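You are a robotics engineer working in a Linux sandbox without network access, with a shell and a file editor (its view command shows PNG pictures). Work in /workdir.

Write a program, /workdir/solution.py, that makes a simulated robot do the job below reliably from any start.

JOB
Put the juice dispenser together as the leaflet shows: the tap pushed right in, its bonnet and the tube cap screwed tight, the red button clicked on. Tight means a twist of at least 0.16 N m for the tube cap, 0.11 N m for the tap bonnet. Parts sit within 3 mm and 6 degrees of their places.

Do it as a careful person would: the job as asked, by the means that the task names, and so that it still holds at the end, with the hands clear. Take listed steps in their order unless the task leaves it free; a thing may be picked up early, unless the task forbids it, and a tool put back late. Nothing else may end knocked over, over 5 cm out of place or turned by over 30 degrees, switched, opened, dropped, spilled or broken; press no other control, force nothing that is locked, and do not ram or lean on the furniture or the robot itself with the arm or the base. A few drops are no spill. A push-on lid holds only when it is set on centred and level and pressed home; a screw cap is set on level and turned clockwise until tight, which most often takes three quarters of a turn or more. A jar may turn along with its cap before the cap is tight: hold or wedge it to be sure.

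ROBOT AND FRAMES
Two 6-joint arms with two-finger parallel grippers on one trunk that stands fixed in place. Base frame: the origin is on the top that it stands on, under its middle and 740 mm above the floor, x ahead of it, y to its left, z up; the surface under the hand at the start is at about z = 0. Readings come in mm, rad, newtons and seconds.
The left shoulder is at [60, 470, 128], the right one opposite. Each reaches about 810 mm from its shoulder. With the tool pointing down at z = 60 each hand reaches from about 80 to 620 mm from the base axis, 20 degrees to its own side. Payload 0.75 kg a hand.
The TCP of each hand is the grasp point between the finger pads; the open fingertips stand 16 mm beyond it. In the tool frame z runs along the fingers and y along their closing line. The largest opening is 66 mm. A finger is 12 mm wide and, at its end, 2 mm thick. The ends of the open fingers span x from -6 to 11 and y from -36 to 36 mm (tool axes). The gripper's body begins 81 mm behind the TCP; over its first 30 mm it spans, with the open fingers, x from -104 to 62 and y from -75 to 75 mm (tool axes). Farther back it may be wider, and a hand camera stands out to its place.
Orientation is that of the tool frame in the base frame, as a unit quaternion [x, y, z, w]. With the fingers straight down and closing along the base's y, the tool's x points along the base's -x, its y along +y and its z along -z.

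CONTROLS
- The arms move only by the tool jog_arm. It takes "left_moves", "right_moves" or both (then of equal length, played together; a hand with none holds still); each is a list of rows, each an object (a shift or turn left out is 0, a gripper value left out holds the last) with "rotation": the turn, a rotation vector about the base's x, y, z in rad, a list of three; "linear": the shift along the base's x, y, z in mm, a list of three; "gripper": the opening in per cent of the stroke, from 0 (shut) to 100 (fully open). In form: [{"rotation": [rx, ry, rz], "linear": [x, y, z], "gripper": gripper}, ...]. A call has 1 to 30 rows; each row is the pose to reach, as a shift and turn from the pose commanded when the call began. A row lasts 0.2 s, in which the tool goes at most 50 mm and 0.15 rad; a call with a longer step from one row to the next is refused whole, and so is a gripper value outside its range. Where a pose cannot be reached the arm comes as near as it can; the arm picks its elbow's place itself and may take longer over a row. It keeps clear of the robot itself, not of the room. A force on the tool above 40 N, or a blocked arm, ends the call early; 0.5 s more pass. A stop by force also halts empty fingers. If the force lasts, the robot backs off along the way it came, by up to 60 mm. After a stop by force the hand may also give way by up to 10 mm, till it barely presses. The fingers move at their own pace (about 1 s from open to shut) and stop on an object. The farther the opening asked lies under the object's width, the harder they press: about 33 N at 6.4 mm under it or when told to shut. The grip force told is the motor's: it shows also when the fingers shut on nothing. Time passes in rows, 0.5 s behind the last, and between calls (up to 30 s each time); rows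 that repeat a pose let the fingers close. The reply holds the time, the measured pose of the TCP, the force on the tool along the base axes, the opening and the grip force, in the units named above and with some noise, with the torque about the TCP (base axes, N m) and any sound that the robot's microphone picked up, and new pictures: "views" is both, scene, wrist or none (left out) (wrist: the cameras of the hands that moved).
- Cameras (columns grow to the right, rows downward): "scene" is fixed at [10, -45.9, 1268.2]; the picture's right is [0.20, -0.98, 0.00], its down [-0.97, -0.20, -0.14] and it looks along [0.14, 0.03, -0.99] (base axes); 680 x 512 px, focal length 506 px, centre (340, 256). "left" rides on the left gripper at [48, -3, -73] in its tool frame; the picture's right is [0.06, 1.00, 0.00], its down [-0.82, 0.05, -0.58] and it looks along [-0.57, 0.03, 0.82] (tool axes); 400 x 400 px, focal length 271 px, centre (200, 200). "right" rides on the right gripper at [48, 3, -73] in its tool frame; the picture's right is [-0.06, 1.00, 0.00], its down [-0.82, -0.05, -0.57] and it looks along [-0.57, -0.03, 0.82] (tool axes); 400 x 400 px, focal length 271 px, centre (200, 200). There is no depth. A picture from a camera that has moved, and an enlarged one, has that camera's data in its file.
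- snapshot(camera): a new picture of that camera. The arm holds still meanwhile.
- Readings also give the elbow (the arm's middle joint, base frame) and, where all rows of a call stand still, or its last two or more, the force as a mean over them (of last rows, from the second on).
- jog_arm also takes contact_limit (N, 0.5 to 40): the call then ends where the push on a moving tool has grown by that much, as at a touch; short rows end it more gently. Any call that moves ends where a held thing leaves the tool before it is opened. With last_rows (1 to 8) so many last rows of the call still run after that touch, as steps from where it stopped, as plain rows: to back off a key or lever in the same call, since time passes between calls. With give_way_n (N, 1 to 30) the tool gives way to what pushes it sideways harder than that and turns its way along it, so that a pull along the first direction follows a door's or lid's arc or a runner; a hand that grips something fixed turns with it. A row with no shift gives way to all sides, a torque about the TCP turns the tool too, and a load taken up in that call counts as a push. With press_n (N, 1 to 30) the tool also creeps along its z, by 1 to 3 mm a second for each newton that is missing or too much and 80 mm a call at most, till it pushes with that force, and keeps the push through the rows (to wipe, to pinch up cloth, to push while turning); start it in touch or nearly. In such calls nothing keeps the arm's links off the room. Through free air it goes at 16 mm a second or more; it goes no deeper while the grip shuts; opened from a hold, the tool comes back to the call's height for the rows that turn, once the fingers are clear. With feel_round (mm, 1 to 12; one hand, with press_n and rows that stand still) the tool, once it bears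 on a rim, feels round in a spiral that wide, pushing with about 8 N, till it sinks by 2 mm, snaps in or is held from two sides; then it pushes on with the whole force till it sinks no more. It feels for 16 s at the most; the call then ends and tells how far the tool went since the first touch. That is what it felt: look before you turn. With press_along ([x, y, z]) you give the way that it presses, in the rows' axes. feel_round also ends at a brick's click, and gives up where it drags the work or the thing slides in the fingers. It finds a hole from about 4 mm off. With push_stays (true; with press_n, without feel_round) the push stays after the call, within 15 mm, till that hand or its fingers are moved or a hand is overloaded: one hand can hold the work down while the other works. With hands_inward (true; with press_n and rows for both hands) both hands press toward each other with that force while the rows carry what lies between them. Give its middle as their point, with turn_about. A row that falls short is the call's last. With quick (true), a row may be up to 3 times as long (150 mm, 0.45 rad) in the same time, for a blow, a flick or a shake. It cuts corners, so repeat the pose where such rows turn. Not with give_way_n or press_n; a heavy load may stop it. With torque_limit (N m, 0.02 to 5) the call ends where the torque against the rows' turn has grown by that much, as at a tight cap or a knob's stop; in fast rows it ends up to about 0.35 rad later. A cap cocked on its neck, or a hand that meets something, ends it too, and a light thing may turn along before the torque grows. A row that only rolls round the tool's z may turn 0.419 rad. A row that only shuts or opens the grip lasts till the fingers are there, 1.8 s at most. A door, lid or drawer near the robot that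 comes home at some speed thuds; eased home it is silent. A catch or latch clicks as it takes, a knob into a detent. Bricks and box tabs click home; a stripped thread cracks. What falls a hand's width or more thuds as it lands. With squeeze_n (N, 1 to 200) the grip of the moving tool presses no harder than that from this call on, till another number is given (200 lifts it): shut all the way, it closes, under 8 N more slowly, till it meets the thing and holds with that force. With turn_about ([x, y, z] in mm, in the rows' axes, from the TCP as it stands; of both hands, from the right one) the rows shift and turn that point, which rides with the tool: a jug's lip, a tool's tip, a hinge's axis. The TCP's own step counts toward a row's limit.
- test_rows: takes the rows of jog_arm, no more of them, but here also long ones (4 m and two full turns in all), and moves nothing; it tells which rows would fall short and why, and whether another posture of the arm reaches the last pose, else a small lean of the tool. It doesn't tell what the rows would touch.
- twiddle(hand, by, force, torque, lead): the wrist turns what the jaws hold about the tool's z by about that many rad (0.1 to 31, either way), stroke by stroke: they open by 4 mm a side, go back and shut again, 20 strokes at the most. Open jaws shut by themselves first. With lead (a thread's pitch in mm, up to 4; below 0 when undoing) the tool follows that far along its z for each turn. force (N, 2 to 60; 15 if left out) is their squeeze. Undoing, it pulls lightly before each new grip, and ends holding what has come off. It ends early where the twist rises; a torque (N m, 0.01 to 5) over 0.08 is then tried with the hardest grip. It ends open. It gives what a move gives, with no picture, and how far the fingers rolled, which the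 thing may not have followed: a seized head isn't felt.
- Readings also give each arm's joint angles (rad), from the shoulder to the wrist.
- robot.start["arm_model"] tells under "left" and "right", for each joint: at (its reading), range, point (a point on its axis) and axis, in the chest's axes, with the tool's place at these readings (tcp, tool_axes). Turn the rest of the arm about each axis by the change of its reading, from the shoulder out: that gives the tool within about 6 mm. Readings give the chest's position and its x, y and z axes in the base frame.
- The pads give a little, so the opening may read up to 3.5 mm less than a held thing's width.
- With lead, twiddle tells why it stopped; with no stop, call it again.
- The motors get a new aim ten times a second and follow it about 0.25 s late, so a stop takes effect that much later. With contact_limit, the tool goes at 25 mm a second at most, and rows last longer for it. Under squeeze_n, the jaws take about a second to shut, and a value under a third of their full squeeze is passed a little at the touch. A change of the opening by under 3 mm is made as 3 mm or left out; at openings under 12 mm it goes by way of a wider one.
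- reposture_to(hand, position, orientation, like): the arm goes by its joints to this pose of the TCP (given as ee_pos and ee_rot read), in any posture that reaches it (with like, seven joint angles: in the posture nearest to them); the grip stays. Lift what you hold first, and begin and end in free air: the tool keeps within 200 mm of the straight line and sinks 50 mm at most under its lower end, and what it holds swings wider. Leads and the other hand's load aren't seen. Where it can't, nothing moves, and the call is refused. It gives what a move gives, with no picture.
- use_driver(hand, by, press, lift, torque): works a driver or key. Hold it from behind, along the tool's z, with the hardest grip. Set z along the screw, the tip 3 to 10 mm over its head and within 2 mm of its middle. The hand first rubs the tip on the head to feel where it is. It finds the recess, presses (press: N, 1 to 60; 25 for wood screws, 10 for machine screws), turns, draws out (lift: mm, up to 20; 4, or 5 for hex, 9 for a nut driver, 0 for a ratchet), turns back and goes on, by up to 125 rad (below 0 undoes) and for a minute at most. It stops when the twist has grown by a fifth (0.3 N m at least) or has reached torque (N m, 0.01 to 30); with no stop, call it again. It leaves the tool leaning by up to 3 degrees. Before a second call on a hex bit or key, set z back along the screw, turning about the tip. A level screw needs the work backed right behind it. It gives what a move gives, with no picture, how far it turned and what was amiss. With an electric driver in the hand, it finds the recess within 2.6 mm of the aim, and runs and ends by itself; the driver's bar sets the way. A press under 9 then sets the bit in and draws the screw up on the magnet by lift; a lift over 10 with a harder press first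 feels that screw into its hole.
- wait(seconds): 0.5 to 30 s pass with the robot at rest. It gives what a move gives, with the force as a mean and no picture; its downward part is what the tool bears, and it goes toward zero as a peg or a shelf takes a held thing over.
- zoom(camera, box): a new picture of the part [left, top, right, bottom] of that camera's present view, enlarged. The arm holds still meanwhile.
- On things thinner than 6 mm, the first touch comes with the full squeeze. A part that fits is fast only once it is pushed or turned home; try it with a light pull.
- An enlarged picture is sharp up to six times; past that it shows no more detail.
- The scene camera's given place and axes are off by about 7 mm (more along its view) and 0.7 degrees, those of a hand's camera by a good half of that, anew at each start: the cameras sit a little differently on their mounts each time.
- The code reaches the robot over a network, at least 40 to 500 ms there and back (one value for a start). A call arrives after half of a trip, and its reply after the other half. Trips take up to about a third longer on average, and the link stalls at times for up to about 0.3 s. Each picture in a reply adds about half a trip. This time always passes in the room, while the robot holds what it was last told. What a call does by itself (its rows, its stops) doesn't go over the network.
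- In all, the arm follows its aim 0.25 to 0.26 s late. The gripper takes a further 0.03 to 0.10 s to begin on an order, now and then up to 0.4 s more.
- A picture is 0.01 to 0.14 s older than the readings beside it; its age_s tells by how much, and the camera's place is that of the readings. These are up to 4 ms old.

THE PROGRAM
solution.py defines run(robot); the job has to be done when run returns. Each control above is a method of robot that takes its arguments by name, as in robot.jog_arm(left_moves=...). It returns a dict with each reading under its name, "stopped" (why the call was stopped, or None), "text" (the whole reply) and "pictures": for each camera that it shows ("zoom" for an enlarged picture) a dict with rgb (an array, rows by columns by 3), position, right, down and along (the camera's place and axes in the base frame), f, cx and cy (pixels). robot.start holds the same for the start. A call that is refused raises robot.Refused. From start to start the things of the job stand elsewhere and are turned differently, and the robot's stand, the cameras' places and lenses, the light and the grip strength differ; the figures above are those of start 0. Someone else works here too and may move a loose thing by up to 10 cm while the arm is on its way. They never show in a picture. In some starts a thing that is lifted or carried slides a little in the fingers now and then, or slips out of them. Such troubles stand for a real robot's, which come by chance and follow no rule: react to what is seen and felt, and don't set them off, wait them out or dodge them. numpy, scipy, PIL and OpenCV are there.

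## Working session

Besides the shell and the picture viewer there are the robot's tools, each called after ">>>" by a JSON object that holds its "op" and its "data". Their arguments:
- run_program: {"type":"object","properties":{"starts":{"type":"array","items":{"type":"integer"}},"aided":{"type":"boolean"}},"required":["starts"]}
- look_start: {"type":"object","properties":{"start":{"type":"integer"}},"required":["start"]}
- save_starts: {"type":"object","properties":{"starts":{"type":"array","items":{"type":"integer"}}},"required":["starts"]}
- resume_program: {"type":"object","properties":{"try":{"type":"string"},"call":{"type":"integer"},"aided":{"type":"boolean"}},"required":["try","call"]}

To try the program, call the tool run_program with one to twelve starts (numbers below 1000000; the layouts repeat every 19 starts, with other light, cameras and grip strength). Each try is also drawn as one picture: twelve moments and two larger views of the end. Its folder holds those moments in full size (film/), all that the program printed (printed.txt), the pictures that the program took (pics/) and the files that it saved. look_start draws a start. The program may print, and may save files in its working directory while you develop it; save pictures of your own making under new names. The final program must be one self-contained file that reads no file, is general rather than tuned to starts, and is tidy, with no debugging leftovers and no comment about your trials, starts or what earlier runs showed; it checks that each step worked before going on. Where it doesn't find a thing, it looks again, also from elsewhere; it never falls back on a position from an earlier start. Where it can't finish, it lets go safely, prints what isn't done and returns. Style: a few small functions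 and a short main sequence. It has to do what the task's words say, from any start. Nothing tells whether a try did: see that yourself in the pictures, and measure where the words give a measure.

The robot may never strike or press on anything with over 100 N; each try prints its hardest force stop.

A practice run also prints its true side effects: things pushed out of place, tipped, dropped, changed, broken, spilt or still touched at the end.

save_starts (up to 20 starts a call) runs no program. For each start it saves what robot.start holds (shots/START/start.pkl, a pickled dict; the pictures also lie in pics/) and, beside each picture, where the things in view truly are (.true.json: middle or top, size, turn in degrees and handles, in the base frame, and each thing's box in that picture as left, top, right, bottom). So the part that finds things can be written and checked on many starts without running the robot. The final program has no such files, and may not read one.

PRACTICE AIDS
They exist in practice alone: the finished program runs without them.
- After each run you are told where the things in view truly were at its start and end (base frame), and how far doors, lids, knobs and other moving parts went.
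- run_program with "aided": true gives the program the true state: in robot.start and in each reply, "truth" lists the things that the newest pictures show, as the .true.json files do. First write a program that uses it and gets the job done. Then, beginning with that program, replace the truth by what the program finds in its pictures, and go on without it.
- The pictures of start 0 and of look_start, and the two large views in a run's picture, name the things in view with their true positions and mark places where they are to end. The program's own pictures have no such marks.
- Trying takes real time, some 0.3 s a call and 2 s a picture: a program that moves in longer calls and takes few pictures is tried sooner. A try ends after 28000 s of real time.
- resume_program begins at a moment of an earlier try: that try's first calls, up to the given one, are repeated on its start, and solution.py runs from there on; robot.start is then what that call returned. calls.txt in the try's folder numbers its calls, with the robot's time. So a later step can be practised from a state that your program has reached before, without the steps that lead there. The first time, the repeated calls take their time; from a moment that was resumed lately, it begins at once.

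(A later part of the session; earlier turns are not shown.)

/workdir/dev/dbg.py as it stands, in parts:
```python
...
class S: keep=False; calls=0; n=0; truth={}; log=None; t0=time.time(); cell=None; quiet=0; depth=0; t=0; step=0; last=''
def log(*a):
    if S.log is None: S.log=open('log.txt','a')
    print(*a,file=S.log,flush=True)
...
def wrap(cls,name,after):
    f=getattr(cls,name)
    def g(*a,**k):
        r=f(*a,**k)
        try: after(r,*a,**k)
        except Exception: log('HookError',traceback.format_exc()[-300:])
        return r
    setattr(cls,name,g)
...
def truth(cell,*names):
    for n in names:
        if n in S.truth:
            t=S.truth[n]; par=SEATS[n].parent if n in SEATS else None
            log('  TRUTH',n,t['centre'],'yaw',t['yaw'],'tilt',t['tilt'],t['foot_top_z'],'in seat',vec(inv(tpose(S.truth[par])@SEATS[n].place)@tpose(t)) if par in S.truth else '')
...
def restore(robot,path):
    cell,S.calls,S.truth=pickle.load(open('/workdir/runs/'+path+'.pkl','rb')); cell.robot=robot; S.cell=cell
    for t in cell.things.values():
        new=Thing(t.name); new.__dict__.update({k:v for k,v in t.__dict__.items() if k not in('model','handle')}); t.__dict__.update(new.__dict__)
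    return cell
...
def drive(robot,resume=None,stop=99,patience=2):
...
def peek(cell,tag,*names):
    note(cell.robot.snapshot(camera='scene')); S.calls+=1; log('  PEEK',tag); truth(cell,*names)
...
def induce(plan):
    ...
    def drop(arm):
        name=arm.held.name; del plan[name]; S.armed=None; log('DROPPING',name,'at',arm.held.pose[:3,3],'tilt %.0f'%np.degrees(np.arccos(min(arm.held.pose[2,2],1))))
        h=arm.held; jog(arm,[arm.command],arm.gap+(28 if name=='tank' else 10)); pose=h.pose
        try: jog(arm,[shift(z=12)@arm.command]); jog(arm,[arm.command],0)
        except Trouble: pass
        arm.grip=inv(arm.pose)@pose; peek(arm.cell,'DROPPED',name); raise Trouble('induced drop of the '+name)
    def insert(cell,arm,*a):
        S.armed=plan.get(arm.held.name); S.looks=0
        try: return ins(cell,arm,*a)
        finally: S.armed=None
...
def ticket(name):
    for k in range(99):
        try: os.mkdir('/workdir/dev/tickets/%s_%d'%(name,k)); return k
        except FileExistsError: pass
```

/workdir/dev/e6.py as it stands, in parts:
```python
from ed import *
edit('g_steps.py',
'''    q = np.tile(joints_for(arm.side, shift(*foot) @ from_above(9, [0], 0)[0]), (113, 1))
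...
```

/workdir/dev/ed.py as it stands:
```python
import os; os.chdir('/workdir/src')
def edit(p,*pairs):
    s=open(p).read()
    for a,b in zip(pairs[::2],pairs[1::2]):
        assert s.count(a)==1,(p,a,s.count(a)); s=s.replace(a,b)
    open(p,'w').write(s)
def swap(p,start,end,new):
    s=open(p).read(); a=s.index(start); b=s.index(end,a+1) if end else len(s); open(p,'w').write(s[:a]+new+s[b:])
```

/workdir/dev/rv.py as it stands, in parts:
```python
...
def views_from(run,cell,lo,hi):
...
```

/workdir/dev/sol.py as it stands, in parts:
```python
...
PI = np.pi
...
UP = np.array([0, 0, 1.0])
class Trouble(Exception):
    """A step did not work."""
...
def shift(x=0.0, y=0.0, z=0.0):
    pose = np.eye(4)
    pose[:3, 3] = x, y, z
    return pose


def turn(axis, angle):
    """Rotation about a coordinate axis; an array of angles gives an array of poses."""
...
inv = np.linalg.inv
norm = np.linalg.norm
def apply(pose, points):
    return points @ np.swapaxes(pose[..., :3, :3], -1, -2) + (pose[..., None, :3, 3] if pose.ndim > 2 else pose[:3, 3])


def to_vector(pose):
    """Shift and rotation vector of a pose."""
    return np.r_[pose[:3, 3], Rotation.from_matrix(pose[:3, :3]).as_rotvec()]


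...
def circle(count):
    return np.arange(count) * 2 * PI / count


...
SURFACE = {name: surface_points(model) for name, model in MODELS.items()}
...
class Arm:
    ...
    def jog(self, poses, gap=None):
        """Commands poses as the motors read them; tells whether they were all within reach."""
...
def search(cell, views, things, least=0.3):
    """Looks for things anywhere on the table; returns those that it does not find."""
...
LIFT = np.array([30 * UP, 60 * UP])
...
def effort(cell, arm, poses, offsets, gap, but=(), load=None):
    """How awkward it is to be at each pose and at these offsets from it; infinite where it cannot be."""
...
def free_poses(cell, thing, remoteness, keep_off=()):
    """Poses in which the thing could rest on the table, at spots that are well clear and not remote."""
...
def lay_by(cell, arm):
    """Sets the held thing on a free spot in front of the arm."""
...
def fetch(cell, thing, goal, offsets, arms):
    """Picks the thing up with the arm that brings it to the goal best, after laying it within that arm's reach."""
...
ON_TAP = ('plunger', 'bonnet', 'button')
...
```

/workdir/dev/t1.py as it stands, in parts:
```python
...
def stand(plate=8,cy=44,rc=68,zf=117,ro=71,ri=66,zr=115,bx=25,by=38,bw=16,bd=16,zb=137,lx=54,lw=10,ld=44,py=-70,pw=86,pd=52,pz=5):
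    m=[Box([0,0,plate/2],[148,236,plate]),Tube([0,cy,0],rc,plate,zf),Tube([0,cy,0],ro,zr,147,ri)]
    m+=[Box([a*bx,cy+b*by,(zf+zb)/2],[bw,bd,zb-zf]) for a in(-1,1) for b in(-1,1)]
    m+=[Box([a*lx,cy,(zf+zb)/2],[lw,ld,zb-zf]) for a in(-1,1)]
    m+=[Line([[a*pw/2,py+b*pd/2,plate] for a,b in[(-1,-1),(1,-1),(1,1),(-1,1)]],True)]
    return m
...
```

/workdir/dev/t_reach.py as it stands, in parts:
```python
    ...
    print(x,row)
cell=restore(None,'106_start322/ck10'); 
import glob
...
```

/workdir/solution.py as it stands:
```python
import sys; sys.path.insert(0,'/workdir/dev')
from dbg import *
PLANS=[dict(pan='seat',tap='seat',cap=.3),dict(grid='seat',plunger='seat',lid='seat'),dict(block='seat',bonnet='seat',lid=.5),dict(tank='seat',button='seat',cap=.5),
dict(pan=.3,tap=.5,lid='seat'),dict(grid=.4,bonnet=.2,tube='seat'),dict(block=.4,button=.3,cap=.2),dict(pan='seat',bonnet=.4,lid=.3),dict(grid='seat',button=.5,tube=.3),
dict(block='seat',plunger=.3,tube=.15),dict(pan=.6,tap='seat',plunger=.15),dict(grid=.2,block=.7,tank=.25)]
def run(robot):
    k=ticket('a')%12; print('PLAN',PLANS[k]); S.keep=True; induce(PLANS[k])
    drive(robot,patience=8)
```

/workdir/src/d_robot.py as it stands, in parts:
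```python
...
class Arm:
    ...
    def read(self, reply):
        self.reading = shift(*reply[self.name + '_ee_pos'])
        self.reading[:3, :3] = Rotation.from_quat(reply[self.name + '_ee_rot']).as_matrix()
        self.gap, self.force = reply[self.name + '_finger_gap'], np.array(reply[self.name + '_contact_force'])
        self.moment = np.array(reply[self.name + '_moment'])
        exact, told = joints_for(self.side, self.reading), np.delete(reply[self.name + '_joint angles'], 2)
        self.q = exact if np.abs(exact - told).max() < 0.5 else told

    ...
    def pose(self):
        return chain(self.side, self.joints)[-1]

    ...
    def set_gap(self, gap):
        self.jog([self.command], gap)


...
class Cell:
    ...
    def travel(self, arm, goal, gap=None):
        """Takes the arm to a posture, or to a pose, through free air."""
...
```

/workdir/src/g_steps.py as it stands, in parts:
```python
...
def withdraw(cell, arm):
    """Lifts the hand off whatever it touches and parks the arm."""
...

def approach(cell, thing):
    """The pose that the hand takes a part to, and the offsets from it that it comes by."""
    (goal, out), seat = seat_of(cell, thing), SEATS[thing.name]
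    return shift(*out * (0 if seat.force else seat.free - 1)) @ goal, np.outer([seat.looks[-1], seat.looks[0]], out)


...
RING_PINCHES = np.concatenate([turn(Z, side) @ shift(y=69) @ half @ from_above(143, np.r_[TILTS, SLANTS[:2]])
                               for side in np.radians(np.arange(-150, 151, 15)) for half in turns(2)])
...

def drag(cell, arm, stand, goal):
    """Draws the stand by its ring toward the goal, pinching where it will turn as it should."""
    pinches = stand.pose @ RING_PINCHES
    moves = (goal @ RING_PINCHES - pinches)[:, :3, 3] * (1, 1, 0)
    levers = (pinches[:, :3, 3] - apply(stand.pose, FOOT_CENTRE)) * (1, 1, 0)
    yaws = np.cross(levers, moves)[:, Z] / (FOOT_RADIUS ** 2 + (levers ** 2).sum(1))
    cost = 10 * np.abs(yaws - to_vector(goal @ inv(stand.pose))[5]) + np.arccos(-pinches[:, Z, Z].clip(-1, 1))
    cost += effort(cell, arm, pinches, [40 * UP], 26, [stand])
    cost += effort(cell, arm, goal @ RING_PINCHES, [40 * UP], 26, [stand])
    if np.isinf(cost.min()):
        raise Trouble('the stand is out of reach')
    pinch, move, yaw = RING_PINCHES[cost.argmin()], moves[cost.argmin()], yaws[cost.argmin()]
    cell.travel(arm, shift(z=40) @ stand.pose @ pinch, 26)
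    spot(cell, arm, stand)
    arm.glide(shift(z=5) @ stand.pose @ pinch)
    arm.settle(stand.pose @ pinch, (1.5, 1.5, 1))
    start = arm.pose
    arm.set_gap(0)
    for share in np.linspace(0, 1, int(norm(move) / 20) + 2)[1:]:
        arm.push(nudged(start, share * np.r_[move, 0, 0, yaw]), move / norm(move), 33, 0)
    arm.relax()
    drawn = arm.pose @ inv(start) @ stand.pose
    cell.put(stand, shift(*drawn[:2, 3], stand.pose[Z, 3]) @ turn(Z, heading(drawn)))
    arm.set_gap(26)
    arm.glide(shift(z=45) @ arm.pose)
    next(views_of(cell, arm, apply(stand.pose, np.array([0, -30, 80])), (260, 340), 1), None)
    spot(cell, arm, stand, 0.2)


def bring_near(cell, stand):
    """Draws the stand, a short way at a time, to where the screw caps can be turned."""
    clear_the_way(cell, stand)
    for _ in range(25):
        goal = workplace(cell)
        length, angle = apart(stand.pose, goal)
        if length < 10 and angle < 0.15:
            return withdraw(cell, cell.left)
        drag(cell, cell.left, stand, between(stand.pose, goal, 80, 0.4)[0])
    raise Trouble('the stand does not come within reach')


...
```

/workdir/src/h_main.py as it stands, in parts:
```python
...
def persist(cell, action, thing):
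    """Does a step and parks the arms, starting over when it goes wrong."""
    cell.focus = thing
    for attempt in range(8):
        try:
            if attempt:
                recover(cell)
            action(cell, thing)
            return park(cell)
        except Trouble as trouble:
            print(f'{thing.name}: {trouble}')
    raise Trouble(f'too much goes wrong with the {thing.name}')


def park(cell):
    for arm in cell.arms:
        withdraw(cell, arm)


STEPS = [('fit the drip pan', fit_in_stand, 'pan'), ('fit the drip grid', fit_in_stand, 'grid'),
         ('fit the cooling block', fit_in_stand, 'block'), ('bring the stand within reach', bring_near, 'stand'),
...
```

```bash
cd /workdir/dev; export PYTHONPATH=.:$PYTHONPATH; python3 - <<'E'
from ed import *
edit('g_steps.py',
"def drag(cell, arm, stand, goal):","def drag(cell, stand, goal):",
"""    cost = 10 * np.abs(yaws - to_vector(goal @ inv(stand.pose))[5]) + np.arccos(-pinches[:, Z, Z].clip(-1, 1))
    cost += effort(cell, arm, pinches, [40 * UP], 26, [stand])
    cost += effort(cell, arm, goal @ RING_PINCHES, [40 * UP], 26, [stand])
    if np.isinf(cost.min()):
        raise Trouble('the stand is out of reach')
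""","""    misses = 10 * np.abs(yaws - to_vector(goal @ inv(stand.pose))[5]) + np.arccos(-pinches[:, Z, Z].clip(-1, 1))
    for arm in cell.arms:
        cost = misses + sum(effort(cell, arm, pose @ RING_PINCHES, [40 * UP], 26, [stand]) for pose in (stand.pose, goal))
        if np.isfinite(cost.min()):
            break
    else:
        raise Trouble('the stand is out of reach')
    withdraw(cell, arm.other)
""",
"""            return withdraw(cell, cell.left)
        drag(cell, cell.left, stand,""","""            return park(cell)
        drag(cell, stand,""",
"""def approach(cell, thing):""","""def park(cell):
    for arm in cell.arms:
        withdraw(cell, arm)


def approach(cell, thing):""")
edit('h_main.py',"""def park(cell):
    for arm in cell.arms:
        withdraw(cell, arm)


""","")
E
cd /workdir/dev; python3 build.py; cat >> rv.py <<'E'
def call_views(run,cell,lo,hi):
    fs=sorted((int(f.split('/')[-1].split('_')[0]) for f in glob.glob('/workdir/runs/%s/pics/*.json'%run)));fs=[f for f in fs if f]
    nums=[int(c[0]) for c in map(str.split,open('/workdir/runs/%s/calls.txt'%run)) if c[3] in('snapshot','zoom')]
    sel=[f for f,n in zip(fs,nums) if lo<=n<=hi]; return views_from(run,cell,sel[0],sel[-1])
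E
cat > t_s.py <<'E'
from rv import *
import resource,re
sp=sol.support
def sup(c,v,th,pose):
    r=sp(c,v,th,pose); print('   %.2f'%r[0],apply(pose,SURFACE[th.name].mean(0)),pose[:3,Z]*10); return r
sol.support=sup
for run,ck,name in [('106_start322',10,'tube'),('106_start312',9,'button'),('106_start313',9,'button'),('106_start316',9,'button'),('106_start319',7,'bonnet')]:
    cell=restore(None,run+'/ck%d'%ck); L=open('/workdir/runs/%s/log.txt'%run).read(); L=L[L.index('DROPPING '+name):]
    lo=int(re.search('> find %s #(\d+)'%name,L)[1]); his=re.findall('> search #(\d+)',L[L.index('> find '+name):]); print(re.search('TRUTH.*',L)[0],lo,his[:3])
    views=call_views(run,cell,lo,int(his[name!='tube'])); t=cell.things[name]; t.disturbed=True
    t0=time.time(); print(run,len(views),search(cell,views,[t],.6),time.time()-t0,resource.getrusage(0).ru_maxrss/1e3)
E
python3 t_s.py
```

```text
TRUTH tube [305.0, -111.0, 20.0] yaw -112.0 tilt 90 [-8.0, 48.0] in seat [ 176.1   46.6 -179.     0.     0.   -24. ] 1187 ['1197', '1223']
   0.55 [ 310.  -112.    19.9] [-8.7  5.   0. ]
   0.00 [ 588.1 -220.    60. ] [ 0.  0. 10.]
   0.00 [ 556.  -238.    19.9] [ 1.7 -9.8  0. ]
   0.33 [ 548.  -154.    19.9] [ 1.7 -9.8  0. ]
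   0.22 [200.1 -20.   60. ] [ 0.  0. 10.]
   0.20 [246.1 -30.   60. ] [ 0.  0. 10.]
   0.38 [ 310.  -112.    19.9] [ 8.7 -5.  -0. ]
106_start322 4 [<sol.Thing object at 0x7efe98b27a50>] 2.2769320011138916 217.148
TRUTH button [113.0, -122.0, 8.0] yaw 15.0 tilt 180 [0.0, 16.0] in seat [ 170.9  -22.  -186.3    0.     0.   102. ] 876 ['887']/workdir/dev/t_s.py:9: SyntaxWarning: invalid escape sequence '\d'
  lo=int(re.search('> find %s #(\d+)'%name,L)[1]); his=re.findall('> search #(\d+)',L[L.index('> find '+name):]); print(re.search('TRUTH.*',L)[0],lo,his[:3])
/workdir/dev/t_s.py:9: SyntaxWarning: invalid escape sequence '\d'
  lo=int(re.search('> find %s #(\d+)'%name,L)[1]); his=re.findall('> search #(\d+)',L[L.index('> find '+name):]); print(re.search('TRUTH.*',L)[0],lo,his[:3])
Traceback (most recent call last):
  File "/workdir/dev/t_s.py", line 10, in <module>
    views=call_views(run,cell,lo,int(his[name!='tube'])); t=cell.things[name]; t.disturbed=True
                                     ~~~^^^^^^^^^^^^^^
IndexError: list index out of range
```

```bash
cd /workdir/dev; cat > flips.py <<'E'
import sys; sys.path.insert(0,'/workdir/dev')
from dbg import *
ORDERS=[['button','bonnet'],['cap','button'],['bonnet','cap'],['button','tube'],['cap','plunger'],['bonnet','tube']]
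def make(name):
    state={}
    def act(cell,thing):
        goal=shift(130,61,170) if name in ON_TAP else shift(252,61,140 if name=='tube' else 245)
        arms=[cell.right] if name in ON_TAP else cell.arms
        st=cell.things['stand'].pose
        goal=shift(250,-60,260)
        plan=sol.fetch(cell,thing,goal,LIFT[:1],arms); arm=plan.arm
        if not state:
            state[1]=1
            spots=[p for p in sol.free_poses(cell,thing,lambda s: norm(s-(260,-150 if arm.side<0 else 150,0),axis=1)/4)]
            for p in spots:
                tools=np.array([shift(*p[:2,3],180)@turn(Z,a)@turn(Y,PI+.5) for a in circle(12)]); c=effort(cell,arm,tools,[],arm.gap,load=arm.load)
                if np.isfinite(c.min()): cell.travel(arm,tools[c.argmin()]); break
            log('DROPPING',name); pose=thing.pose; arm.set_gap(arm.gap+10); arm.jog([shift(z=12)@arm.command]); arm.set_gap(0); arm.grip=inv(arm.pose)@pose
            peek(cell,'DROPPED',name); raise Trouble('induced drop')
        peek(cell,'FETCHED',name); print('FETCHED',name,S.truth[name]['tilt']); sol.lay_by(cell,arm)
    return ('flip '+name,act,name)
def run(robot):
    k=ticket('f1')%6; print('PLAN',ORDERS[k]); S.keep=True
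    S.TRACE+=' tell_ends confirm'
    wrap(sol,'tell_ends',lambda r,cell,t: (log('  ENDS',t.pose[:3,Z]*10,[round(f[0].score,2) for f in S.fits[-6:]]),truth(cell,t.name)))
    wrap(sol,'put_down',lambda r,cell,*a: peek(cell,'PUT',cell.focus.name))
    sol.STEPS=[make(n) for n in ORDERS[k]]
    drive(robot,patience=5)
E
cp flips.py ../solution.py
```

```text
(no output)
```

>>> {"op": "run_program", "data": {"starts": [324,325,326,327,328,329], "aided": true}}

```text
start 324: the program ran to its end; ended at 1228 s after 471 calls; force stops 0; side effects: none; picture: runs/107_start324/film.png
truly, at the start (base frame, mm): dispenser stand middle [365.0, -35.0, 74.0], turned -77.0 degrees; drip pan middle [178.0, -92.0, 8.0], turned -72.0 degrees; drip grid middle [167.0, 119.0, 11.0], turned 57.0 degrees; cooling block middle [127.0, 285.0, 11.0], turned 170.0 degrees; juice tank middle [380.0, 291.0, 60.0], turned 95.0 degrees; tap body middle [178.0, -371.0, 12.0], turned 89.0 degrees; valve plunger middle [249.0, -340.0, 35.0], turned -90.0 degrees; ice tube middle [410.0, -194.0, 60.0], turned -65.0 degrees; tank lid middle [418.0, -360.0, 24.0], turned 101.0 degrees; tap bonnet middle [278.0, -176.0, 8.0], turned -70.0 degrees; tap button middle [98.0, -336.0, 8.0], turned -157.0 degrees; tube cap middle [340.0, -190.0, 8.0], turned -90.0 degrees; tap holder middle [270.0, -305.0, 14.0], turned -90.0 degrees; leaflet middle [624.0, -321.0, 133.0], turned -90.0 degrees
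truly, at the end (base frame, mm): dispenser stand middle [365.0, -35.0, 74.0], turned -77.0 degrees; drip pan middle [188.0, -124.0, 8.0], turned -70.0 degrees; drip grid middle [167.0, 119.0, 11.0], turned 57.0 degrees; cooling block middle [127.0, 285.0, 11.0], turned 170.0 degrees; juice tank middle [380.0, 291.0, 60.0], turned 95.0 degrees; tap body middle [178.0, -371.0, 12.0], turned 89.0 degrees; valve plunger middle [249.0, -340.0, 35.0], turned -90.0 degrees; ice tube middle [410.0, -194.0, 60.0], turned -65.0 degrees; tank lid middle [418.0, -360.0, 24.0], turned 101.0 degrees; tap bonnet middle [50.0, -254.0, 8.0], turned 60.0 degrees; tap button middle [98.0, -336.0, 8.0], turned -157.0 degrees; tube cap middle [340.0, -190.0, 8.0], turned -90.0 degrees
PLAN ['bonnet', 'cap']
bonnet: induced drop
bonnet: the bonnet is not properly in the hand
bonnet: the bonnet is not properly in the hand
bonnet: the bonnet is not properly in the hand
bonnet: the bonnet is not properly in the hand
bonnet: the bonnet is not where it was
bonnet: x
bonnet: x
Stopped: too much goes wrong with the bonnet. Not done: flip bonnet, flip cap

start 325: the program ran to its end; ended at 1144 s after 404 calls; force stops 0; side effects: none; picture: runs/107_start325/film.png
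truly, at the start (base frame, mm): dispenser stand middle [373.0, 45.0, 74.0], turned 95.0 degrees; drip pan middle [213.0, 259.0, 8.0], turned -30.0 degrees; drip grid middle [426.0, 453.0, 11.0], turned 128.0 degrees; cooling block middle [275.0, 420.0, 11.0], turned 26.0 degrees; juice tank middle [425.0, 252.0, 60.0], turned 43.0 degrees; tap body middle [75.0, -295.0, 12.0], turned -84.0 degrees; valve plunger middle [179.0, -186.0, 35.0], turned -94.0 degrees; ice tube middle [469.0, -140.0, 60.0], turned 11.0 degrees; tank lid middle [392.0, -323.0, 24.0], turned -11.0 degrees; tap bonnet middle [309.0, -100.0, 8.0], turned 16.0 degrees; tap button middle [250.0, -328.0, 8.0], turned -68.0 degrees; tube cap middle [397.0, -89.0, 8.0], turned 92.0 degrees; tap holder middle [202.0, -152.0, 14.0], turned -94.0 degrees; leaflet middle [619.0, -216.0, 133.0], turned -88.0 degrees
truly, at the end (base frame, mm): dispenser stand middle [373.0, 45.0, 74.0], turned 95.0 degrees; drip pan middle [213.0, 259.0, 8.0], turned -30.0 degrees; drip grid middle [426.0, 453.0, 11.0], turned 128.0 degrees; cooling block middle [275.0, 420.0, 11.0], turned 26.0 degrees; juice tank middle [425.0, 252.0, 60.0], turned 43.0 degrees; tap body middle [75.0, -295.0, 12.0], turned -84.0 degrees; valve plunger middle [179.0, -186.0, 35.0], turned -94.0 degrees; ice tube middle [469.0, -140.0, 60.0], turned 11.0 degrees; tank lid middle [392.0, -323.0, 24.0], turned -11.0 degrees; tap bonnet middle [400.0, -205.0, 17.0], turned 90.0 degrees; tap button middle [250.0, -328.0, 8.0], turned -68.0 degrees; tube cap middle [397.0, -89.0, 8.0], turned 92.0 degrees
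PLAN ['bonnet', 'tube']
bonnet: induced drop
bonnet: no arm can move the bonnet as needed
bonnet: the bonnet is not where it was
bonnet: no arm can move the bonnet as needed
bonnet: no arm can move the bonnet as needed
bonnet: no arm can move the bonnet as needed
bonnet: x
bonnet: x
Stopped: too much goes wrong with the bonnet. Not done: flip bonnet, flip tube

start 326: the program ran to its end; ended at 830 s after 328 calls; force stops 0; side effects: none; picture: runs/107_start326/film.png
truly, at the start (base frame, mm): dispenser stand middle [339.0, 7.0, 74.0], turned 96.0 degrees; drip pan middle [345.0, 457.0, 8.0], turned 34.0 degrees; drip grid middle [269.0, 258.0, 11.0], turned 147.0 degrees; cooling block middle [218.0, 457.0, 11.0], turned 135.0 degrees; juice tank middle [517.0, 222.0, 60.0], turned 47.0 degrees; tap body middle [86.0, -99.0, 12.0], turned -109.0 degrees; valve plunger middle [247.0, -249.0, 35.0], turned -85.0 degrees; ice tube middle [440.0, -158.0, 60.0], turned -175.0 degrees; tank lid middle [396.0, -374.0, 24.0], turned -4.0 degrees; tap bonnet middle [170.0, -171.0, 8.0], turned -52.0 degrees; tube cap middle [387.0, -258.0, 8.0], turned -176.0 degrees; tap holder middle [265.0, -213.0, 14.0], turned -85.0 degrees; leaflet middle [629.0, -250.0, 133.0], turned -90.0 degrees
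truly, at the end (base frame, mm): dispenser stand middle [339.0, 7.0, 74.0], turned 96.0 degrees; drip pan middle [345.0, 457.0, 8.0], turned 34.0 degrees; drip grid middle [269.0, 258.0, 11.0], turned 147.0 degrees; cooling block middle [218.0, 457.0, 11.0], turned 135.0 degrees; juice tank middle [517.0, 222.0, 60.0], turned 47.0 degrees; tap body middle [86.0, -99.0, 12.0], turned -109.0 degrees; valve plunger middle [247.0, -249.0, 35.0], turned -85.0 degrees; ice tube middle [440.0, -158.0, 60.0], turned -175.0 degrees; tank lid middle [396.0, -374.0, 24.0], turned -4.0 degrees; tap bonnet middle [102.0, -248.0, 8.0], turned 146.0 degrees; tap button middle [363.0, -182.0, 8.0], turned -44.0 degrees; tube cap middle [387.0, -258.0, 8.0], turned -176.0 degrees
PLAN ['button', 'bonnet']
button: induced drop
FETCHED button 1
bonnet: induced drop
FETCHED bonnet 180

start 327: the program ran to its end; ended at 1367 s after 531 calls; force stops 0; side effects: none; picture: runs/107_start327/film.png
truly, at the start (base frame, mm): dispenser stand middle [368.0, -1.0, 74.0], turned -88.0 degrees; drip pan middle [385.0, 202.0, 8.0], turned 166.0 degrees; drip grid middle [227.0, 157.0, 11.0], turned 66.0 degrees; cooling block middle [277.0, 345.0, 11.0], turned -179.0 degrees; juice tank middle [602.0, 241.0, 60.0], turned 60.0 degrees; tap body middle [175.0, -41.0, 12.0], turned -152.0 degrees; valve plunger middle [221.0, -271.0, 35.0], turned -77.0 degrees; ice tube middle [456.0, -172.0, 60.0], turned -8.0 degrees; tank lid middle [398.0, -418.0, 24.0], turned 69.0 degrees; tap bonnet middle [331.0, -133.0, 8.0], turned 47.0 degrees; tap button middle [165.0, -341.0, 8.0], turned 96.0 degrees; tube cap middle [338.0, -248.0, 8.0], turned 111.0 degrees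; tap holder middle [234.0, -232.0, 14.0], turned -77.0 degrees
truly, at the end (base frame, mm): dispenser stand middle [368.0, -1.0, 74.0], turned -88.0 degrees; drip pan middle [385.0, 202.0, 8.0], turned 166.0 degrees; drip grid middle [227.0, 157.0, 11.0], turned 66.0 degrees; cooling block middle [277.0, 345.0, 11.0], turned -179.0 degrees; juice tank middle [602.0, 241.0, 60.0], turned 60.0 degrees; tap body middle [175.0, -41.0, 12.0], turned -152.0 degrees; valve plunger middle [221.0, -271.0, 35.0], turned -77.0 degrees; ice tube middle [456.0, -172.0, 60.0], turned -8.0 degrees; tank lid middle [398.0, -418.0, 24.0], turned 69.0 degrees; tap bonnet middle [331.0, -133.0, 8.0], turned 47.0 degrees; tap button middle [18.0, -152.0, 11.0], turned 11.0 degrees; tube cap middle [338.0, -248.0, 8.0], turned 111.0 degrees
PLAN ['button', 'tube']
button: induced drop
button: the button is not where it was
button: the button is not where it was
button: the button is not where it was
button: the button is not where it was
button: the right hand does not get down to the button
button: x
button: x
Stopped: too much goes wrong with the button. Not done: flip button, flip tube

start 328: the program ran to its end; ended at 1060 s after 347 calls; force stops 0; side effects: none; picture: runs/107_start328/film.png
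truly, at the start (base frame, mm): dispenser stand middle [384.0, 0.0, 74.0], turned -87.0 degrees; drip pan middle [146.0, 101.0, 8.0], turned 57.0 degrees; drip grid middle [179.0, 314.0, 11.0], turned 144.0 degrees; cooling block middle [450.0, 429.0, 11.0], turned 3.0 degrees; juice tank middle [413.0, 243.0, 60.0], turned 47.0 degrees; tap body middle [277.0, -440.0, 12.0], turned -134.0 degrees; valve plunger middle [270.0, -291.0, 35.0], turned -79.0 degrees; ice tube middle [423.0, -146.0, 60.0], turned -16.0 degrees; tank lid middle [433.0, -276.0, 24.0], turned -87.0 degrees; tap bonnet middle [211.0, -121.0, 8.0], turned -15.0 degrees; tap button middle [86.0, -204.0, 8.0], turned 114.0 degrees; tube cap middle [327.0, -131.0, 8.0], turned -19.0 degrees; tap holder middle [284.0, -252.0, 14.0], turned -79.0 degrees; leaflet middle [619.0, -336.0, 133.0], turned -89.0 degrees
truly, at the end (base frame, mm): dispenser stand middle [384.0, 0.0, 74.0], turned -87.0 degrees; drip pan middle [146.0, 101.0, 8.0], turned 57.0 degrees; drip grid middle [179.0, 314.0, 11.0], turned 144.0 degrees; cooling block middle [450.0, 429.0, 11.0], turned 3.0 degrees; juice tank middle [413.0, 243.0, 60.0], turned 47.0 degrees; tap body middle [277.0, -440.0, 12.0], turned -134.0 degrees; valve plunger middle [270.0, -291.0, 35.0], turned -79.0 degrees; ice tube middle [423.0, -146.0, 60.0], turned -16.0 degrees; tank lid middle [433.0, -276.0, 24.0], turned -87.0 degrees; tap bonnet middle [211.0, -121.0, 8.0], turned -15.0 degrees; tap button middle [58.0, -352.0, 8.0], turned -28.0 degrees; tube cap middle [123.0, -140.0, 8.0], turned -127.0 degrees
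PLAN ['cap', 'button']
cap: induced drop
FETCHED cap 1
button: induced drop
button: no arm can move the button as needed
button: no arm can move the button as needed
button: no arm can move the button as needed
button: no arm can move the button as needed
button: x
button: x
button: x
Stopped: too much goes wrong with the button. Not done: flip button

start 329: the program ran to its end; ended at 1655 s after 565 calls; force stops 1, the hardest at 49 N; side effects: none; picture: runs/107_start329/film.png
truly, at the start (base frame, mm): dispenser stand middle [375.0, -3.0, 74.0], turned -79.0 degrees; drip pan middle [200.0, 200.0, 8.0], turned -69.0 degrees; drip grid middle [447.0, 391.0, 11.0], turned 180.0 degrees; cooling block middle [233.0, 351.0, 11.0], turned -156.0 degrees; juice tank middle [532.0, 216.0, 60.0], turned 139.0 degrees; tap body middle [282.0, -165.0, 12.0], turned -162.0 degrees; valve plunger middle [192.0, -297.0, 35.0], turned -91.0 degrees; ice tube middle [429.0, -166.0, 60.0], turned -76.0 degrees; tank lid middle [370.0, -319.0, 24.0], turned 90.0 degrees; tap bonnet middle [198.0, -127.0, 8.0], turned 69.0 degrees; tap button middle [173.0, -385.0, 8.0], turned 147.0 degrees; tube cap middle [354.0, -155.0, 8.0], turned -79.0 degrees; tap holder middle [213.0, -262.0, 14.0], turned -91.0 degrees; leaflet middle [627.0, -265.0, 133.0], turned -91.0 degrees
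truly, at the end (base frame, mm): dispenser stand middle [375.0, -3.0, 74.0], turned -79.0 degrees; drip pan middle [94.0, -113.0, 8.0], turned 112.0 degrees; drip grid middle [447.0, 391.0, 11.0], turned 180.0 degrees; cooling block middle [233.0, 351.0, 11.0], turned -156.0 degrees; juice tank middle [532.0, 216.0, 60.0], turned 139.0 degrees; tap body middle [282.0, -165.0, 12.0], turned -162.0 degrees; valve plunger middle [103.0, -20.0, 6.0], turned -86.0 degrees; ice tube middle [429.0, -166.0, 60.0], turned -76.0 degrees; tank lid middle [370.0, -319.0, 24.0], turned 90.0 degrees; tap bonnet middle [198.0, -127.0, 8.0], turned 69.0 degrees; tap button middle [173.0, -385.0, 8.0], turned 147.0 degrees; tube cap middle [112.0, -299.0, 8.0], turned 103.0 degrees
PLAN ['cap', 'plunger']
cap: induced drop
FETCHED cap 1
plunger: induced drop
plunger: the plunger is not where it was
plunger: the plunger is not properly in the hand
plunger: the plunger is not where it was
plunger: stopped in row 1 (right hand): the force on the tool passed its limit at 49 N (the readings are from after the stop); the commanded pose is now the measured one
plunger: x
plunger: x
plunger: x
Stopped: too much goes wrong with the plunger. Not done: flip plunger
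```

```bash
cd /workdir/dev; for s in 324 326; do echo "#### $s"; ./lg 107_start$s DROPPING END | grep -v "> recover\|stand score\|tank score\|tube score\|confirm t\|station_views\|STEP\|CHECKP" | cut -c1-150 | head -62; done
```

```text
#### 324
DROPPING bonnet
 !! #69 STOP: None | heard: thud
 PEEK DROPPED
 TRUTH bonnet [50.0, -254.0, 8.0] yaw 60.0 tilt 180 [0.0, 16.0] in seat [12. 136.7 -145.3 -47.5 -80.6 47.5]
-< confirm True
-> find bonnet #95 t268
--> search #105 t301
 search bonnet MISSING
--> search #131 t335
 search bonnet [148.3 -80.7 18.3] yaw -161 err [98.3 173.3 18.3]
-> tell_ends bonnet #131 t335
#### 326
DROPPING button
 !! #74 STOP: None | heard: thud
 PEEK DROPPED
 TRUTH button [186.0, -260.0, 8.0] yaw 98.0 tilt 180 [0.0, 16.0] in seat [12. 141.7 -183.3 49. -80. -49. ]
-< confirm True
-> find button #103 t295
--> search #115 t338
 search button [182.6 -257.9 0.1] yaw -0 err [-3.4 2.1 0.1]
-> tell_ends button #115 t338
```

```bash
cd /workdir/dev; cat > fl <<'E'
#!/bin/bash
/workdir/dev/lg $1 DROPPING "^END " | grep -v "> recover\|stand score\|tank score\|tube score\|confirm t\|station_views\|STEP\|CHECKP\|PEEK\|> search\|confirm True\|> tell_e\|> fetch\|> release" | sed 's/in seat.*//; s/ vs truth.*//' | cut -c1-130
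E
chmod +x fl; for s in 324 326 328; do echo "#### $s"; ./fl 107_start$s | head -${N:-48}; done
```

```text
#### 324
DROPPING bonnet
 !! #69 STOP: None | heard: thud
 TRUTH bonnet [50.0, -254.0, 8.0] yaw 60.0 tilt 180 [0.0, 16.0] 
-> find bonnet #95 t268
 search bonnet MISSING
 search bonnet [148.3 -80.7 18.3] yaw -161 err [98.3 173.3 18.3]
 ENDS [-9.5 -3.2 0. ] [0.21, 0.19, 0.15, 0.16, 0.23, 0.24]
 TRUTH bonnet [50.0, -254.0, 8.0] yaw 60.0 tilt 180 [0.0, 16.0] 
-> pick right bonnet #151 t407
 fit 23 rest ok r bonnet score 0.43 n 68 sur 1.2 moved [-3. 2.3 5.8 0.5 0.5 -0. ]
 fit 24 rest ok r bonnet score 0.38 n 101 sur 1.0 moved [-3.7 2.8 3.5 0.4 0.4 -0. ]
XXXX pick raised: the bonnet is not properly in the hand ['pick', 'check_hold']
-> confirm bonnet #193 t510
 fit 30 rest ok r bonnet score 0.34 n 114 sur 2.5 moved [11.3 -12.1 4.6 -3.4 1.8 0. ]
 fit 31 rest FAIL r bonnet score 0.38 n 84 sur 6.2 moved [-10.3 -4.2 -5. 0.9 -0.7 -0.1]
 fit 32 rest FAIL r bonnet score 0.19 n 115 sur 2.3 moved [-1.5 -4.3 0.8 -0. -0.1 0.1]
-< confirm False
-> find bonnet #201 t537
 search bonnet MISSING
 search bonnet [152.9 -93. 18.3] yaw 20 err [102.9 161. 18.3]
 ENDS [-9.4 -3.3 -0. ] [0.2, 0.35, 0.25, 0.19, 0.24, 0.22]
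 TRUTH bonnet [50.0, -254.0, 8.0] yaw 60.0 tilt 180 [0.0, 16.0] 
-> pick right bonnet #258 t675
 fit 36 rest ok r bonnet score 0.39 n 82 sur 1.6 moved [4.1 3.1 8.4 0.1 -0.1 -0. ]
 fit 37 rest ok r bonnet score 0.38 n 101 sur 0.2 moved [0.1 0. -0.2 0.2 -0.2 -0. ]
XXXX pick raised: the bonnet is not properly in the hand ['pick', 'check_hold']
-> confirm bonnet #293 t762
 fit 43 rest ok r bonnet score 0.36 n 109 sur 3.5 moved [-17.6 -11.6 9.4 -1.3 2.3 0. ]
 fit 44 rest ok r bonnet score 0.37 n 101 sur 2.3 moved [-0.7 1.2 2.4 0.7 -0.9 -0. ]
 fit 45 rest FAIL r bonnet score 0.25 n 119 sur 1.7 moved [1.9 0.7 0.3 -0. -0.1 -0.1]
-> pick right bonnet #313 t827
 fit 49 rest ok r bonnet score 0.32 n 84 sur 0.8 moved [-0. -0. -4.7 -0.6 0.8 0. ]
 fit 50 rest ok r bonnet score 0.37 n 103 sur 0.9 moved [3.7 2.9 0.9 1.4 -1.9 -0. ]
XXXX pick raised: the bonnet is not properly in the hand ['pick', 'check_hold']
-> confirm bonnet #347 t903
 fit 56 rest ok r bonnet score 0.35 n 114 sur 0.9 moved [-2.9 -3.8 2.7 1.4 2.7 -0. ]
 fit 57 rest FAIL r bonnet score 0.20 n 113 sur 2.8 moved [2.9 0.8 -1.6 -0.2 -0.1 -0.1]
 fit 58 rest ok r bonnet score 0.39 n 106 sur 4.4 moved [4.5 -14.1 -7.1 0.6 0.3 0. ]
-> pick right bonnet #367 t964
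 fit 62 rest ok r bonnet score 0.40 n 84 sur 0.2 moved [-0. -0.1 -0.5 0.7 -1. 0.1]
 fit 63 rest ok r bonnet score 0.34 n 101 sur 0.4 moved [-1.5 -1. 1.7 0. -0.1 0. ]
XXXX pick raised: the bonnet is not properly in the hand ['pick', 'check_hold']
-> find bonnet #402 t1043
 search bonnet MISSING
 search bonnet [159.8 -149.9 16.5] yaw 29 err [109.8 104.1 16.5]
 ENDS [8.8 4.7 0. ] [0.2, 0.34, 0.43, 0.34, 0.24, 0.19]
 TRUTH bonnet [50.0, -254.0, 8.0] yaw 60.0 tilt 180 [0.0, 16.0] 
-> move bonnet #461 t1201
#### 326
DROPPING button
 !! #74 STOP: None | heard: thud
 TRUTH button [186.0, -260.0, 8.0] yaw 98.0 tilt 180 [0.0, 16.0] 
-> find button #103 t295
 search button [182.6 -257.9 0.1] yaw -0 err [-3.4 2.1 0.1]
 ENDS [-0. -0. -10.] [0.54, 0.87, 0.57, 0.87, 0.66, 0.84]
 TRUTH button [186.0, -260.0, 8.0] yaw 98.0 tilt 180 [0.0, 16.0] 
-> move_aside button #135 t398
--> move button #135 t398
---> pick right button #135 t398
 fit 23 rest ok r button score 0.92 n 70 sur 0.3 moved [1.2 -1. 0. 0. 0. 0. ]
 fit 24 rest ok r button score 0.91 n 84 sur 0.1 moved [0. 0.1 -0. 0. 0. 0. ]
 fit 25 held ok r button score 0.85 n 107 sur 0.5 moved [0.1 -0.5 -0.1 0.3 0. 0. ]
 [0.46, 0.84, 0.56, 0.29, 0.37, 0.78, 0.8]
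---> put_down right #146 t445
 fit 26 held ok r button score 0.80 n 107 sur 0.6 moved [0.4 -0.1 -0.1 -0.4 0.1 0. ]
 [0.49, 0.8, 0.76, 0.63, 0.14, 0.74, 0.74]
 fit 27 rest ok r button score 0.85 n 90 sur 0.8 moved [4.5 0.3 -1.1 -0.1 0.4 -0. ]
 TRUTH button [163.0, -268.0, 11.0] yaw -90.0 tilt 90 [-3.0, 24.0] 
-> move button #159 t468
--> pick right button #159 t468
 fit 28 rest ok r button score 0.77 n 56 sur 0.3 moved [0.4 0. 1.4 -0. -0.3 0. ]
 fit 29 rest ok r button score 0.76 n 71 sur 0.3 moved [-0.3 0. 0.1 -0.1 0.4 0. ]
 fit 30 held ok r button score 0.73 n 94 sur 1.0 moved [-0.2 -0.4 0.6 -1.9 -0.2 0.1]
 [0.3, 0.73, 0.59, 0.52, 0.52, 0.66]
--> put_down right #168 t492
 fit 31 held ok r button score 0.69 n 94 sur 0.6 moved [-0.3 -0.2 -0.3 -0.5 -0.1 0.1]
 [0.48, 0.69, 0.65, 0.39, 0.24, 0.55, 0.63]
 fit 32 rest ok r button score 0.77 n 56 sur 0.3 moved [0.2 -1.9 -0.1 0. 0. -0. ]
 TRUTH button [124.0, 116.0, 8.0] yaw 4.0 tilt 0 [0.0, 16.0] 
-> pick right button #183 t524
 fit 33 rest ok r button score 0.76 n 78 sur 0.1 moved [-0.6 -0.4 0. 0. 0. -0. ]
 fit 34 rest ok r button score 0.70 n 97 sur 0.1 moved [0.1 0.3 0. 0. 0. -0. ]
 fit 35 held ok r button score 0.80 n 107 sur 1.6 moved [-1.3 0.2 -0.2 -0.2 0.1 -0. ]
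 [0.25, 0.79, 0.64, 0.44, 0.72, 0.71]
 TRUTH button [121.0, 115.0, 47.0] yaw 5.0 tilt 1 [39.0, 55.0] 
> lay_by right #196 t542
-> put_down right #196 t542
 fit 36 held ok r button score 0.75 n 109 sur 0.3 moved [0. -0.2 -0.1 0.3 -0.1 0. ]
 [0.64, 0.75, 0.62, 0.42, 0.69, 0.69]
 fit 37 rest ok r button score 0.71 n 84 sur 0.2 moved [-0.2 0.7 -0.1 0. -0. 0. ]
 TRUTH button [363.0, -182.0, 8.0] yaw -44.0 tilt 0 [0.0, 16.0] 
-> pick right bonnet #209 t565
 fit 38 rest ok r bonnet score 0.78 n 76 sur 0.3 moved [-0.2 0.9 -0. 0.1 0. -0. ]
 fit 39 rest ok r bonnet score 0.66 n 88 sur 0.2 moved [0.2 0.2 0. 0.1 0. -0. ]
 fit 40 held ok r bonnet score 0.77 n 110 sur 1.2 moved [-0.5 1.1 0.2 0.6 0.2 0. ]
 [0.33, 0.76, 0.61, 0.26, 0.68, 0.75]
DROPPING bonnet
#### 328
DROPPING cap
 !! #71 STOP: None | heard: thud
 TRUTH cap [75.0, -100.0, 8.0] yaw -168.0 tilt 0 [0.0, 16.0] 
-> find cap #106 t302
 search cap [71.4 -101.6 0.1] yaw 0 err [-3.6 -1.6 0.1]
 ENDS [0. -0. 10.] [0.57, 0.42, 0.58, 0.42, 0.57, 0.4]
 TRUTH cap [75.0, -100.0, 8.0] yaw -168.0 tilt 0 [0.0, 16.0] 
-> pick right cap #128 t379
 fit 23 rest ok r cap score 0.68 n 71 sur 0.3 moved [-0.7 -0.1 0.2 -0. 0. -0. ]
 fit 24 rest ok r cap score 0.63 n 84 sur 0.2 moved [0.1 -0.3 0.1 -0. 0. -0. ]
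 fit 25 held ok r cap score 0.68 n 96 sur 0.6 moved [0.3 -0.3 0.1 -0.1 0.7 0. ]
 [0.49, 0.68, 0.5, 0.19, 0.58, 0.67]
 TRUTH cap [76.0, -102.0, 47.0] yaw -168.0 tilt 1 [38.0, 55.0] 
> lay_by right #138 t393
-> put_down right #138 t393
 fit 26 held ok r cap score 0.71 n 101 sur 0.4 moved [-0.2 -0. 0.2 -0. -0.1 0. ]
 [0.58, 0.71, 0.54, 0.24, 0.62, 0.67]
 fit 27 rest ok r cap score 0.60 n 74 sur 0.3 moved [0.6 0.1 0.2 0. 0. -0. ]
 TRUTH cap [123.0, -140.0, 8.0] yaw -127.0 tilt 0 [0.0, 16.0] 
-> pick right button #151 t412
 fit 28 rest ok r button score 0.75 n 59 sur 0.1 moved [-0.1 0.2 -0.1 0. 0. 0. ]
 fit 29 rest ok r button score 0.72 n 73 sur 0.1 moved [0.1 -0. -0.1 0. -0. -0. ]
 fit 30 held ok r button score 0.67 n 90 sur 0.4 moved [-0. 0.3 0.2 -0.3 0. -0. ]
 [0.46, 0.67, 0.51, 0.35, 0.6, 0.66]
DROPPING button
 !! #162 STOP: None | heard: thud
 TRUTH button [58.0, -352.0, 8.0] yaw -28.0 tilt 180 [0.0, 16.0] 
-> find button #187 t485
 search button [55.7 -353.8 0.3] yaw 0 err [-2.3 -1.8 0.3]
 ENDS [0. -0. -10.] [0.54, 0.7, 0.41, 0.67, 0.65, 0.79]
 TRUTH button [58.0, -352.0, 8.0] yaw -28.0 tilt 180 [0.0, 16.0] 
-> move_aside button #219 t589
--> move button #219 t589
XXXX move raised: no arm can move the button as needed ['move']
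-> confirm button #241 t673
 fit 44 rest ok r button score 0.76 n 91 sur 0.3 moved [-0.5 -0.6 0.5 -0.3 -0. 0. ]
 fit 45 rest ok r button score 0.72 n 94 sur 0.6 moved [0. 0.5 -0.2 -0.3 0.2 0. ]
 fit 46 rest ok r button score 0.79 n 91 sur 0.7 moved [-0.6 -0.3 0.2 0.1 -0.1 -0. ]
-> move_aside button #261 t746
--> move button #261 t746
XXXX move raised: no arm can move the button as needed ['move']
-> confirm button #283 t829
 fit 55 rest ok r button score 0.75 n 90 sur 0.3 moved [0. 0.4 0.4 0.1 -0.7 -0. ]
 fit 56 rest ok r button score 0.72 n 96 sur 0.6 moved [0.2 -0.2 -0.5 -0.2 0.5 -0. ]
 fit 57 rest ok r button score 0.82 n 88 sur 0.7 moved [-0.5 0.1 0.6 0. 0. -0. ]
-> move_aside button #302 t888
--> move button #302 t888
XXXX move raised: no arm can move the button as needed ['move']
```

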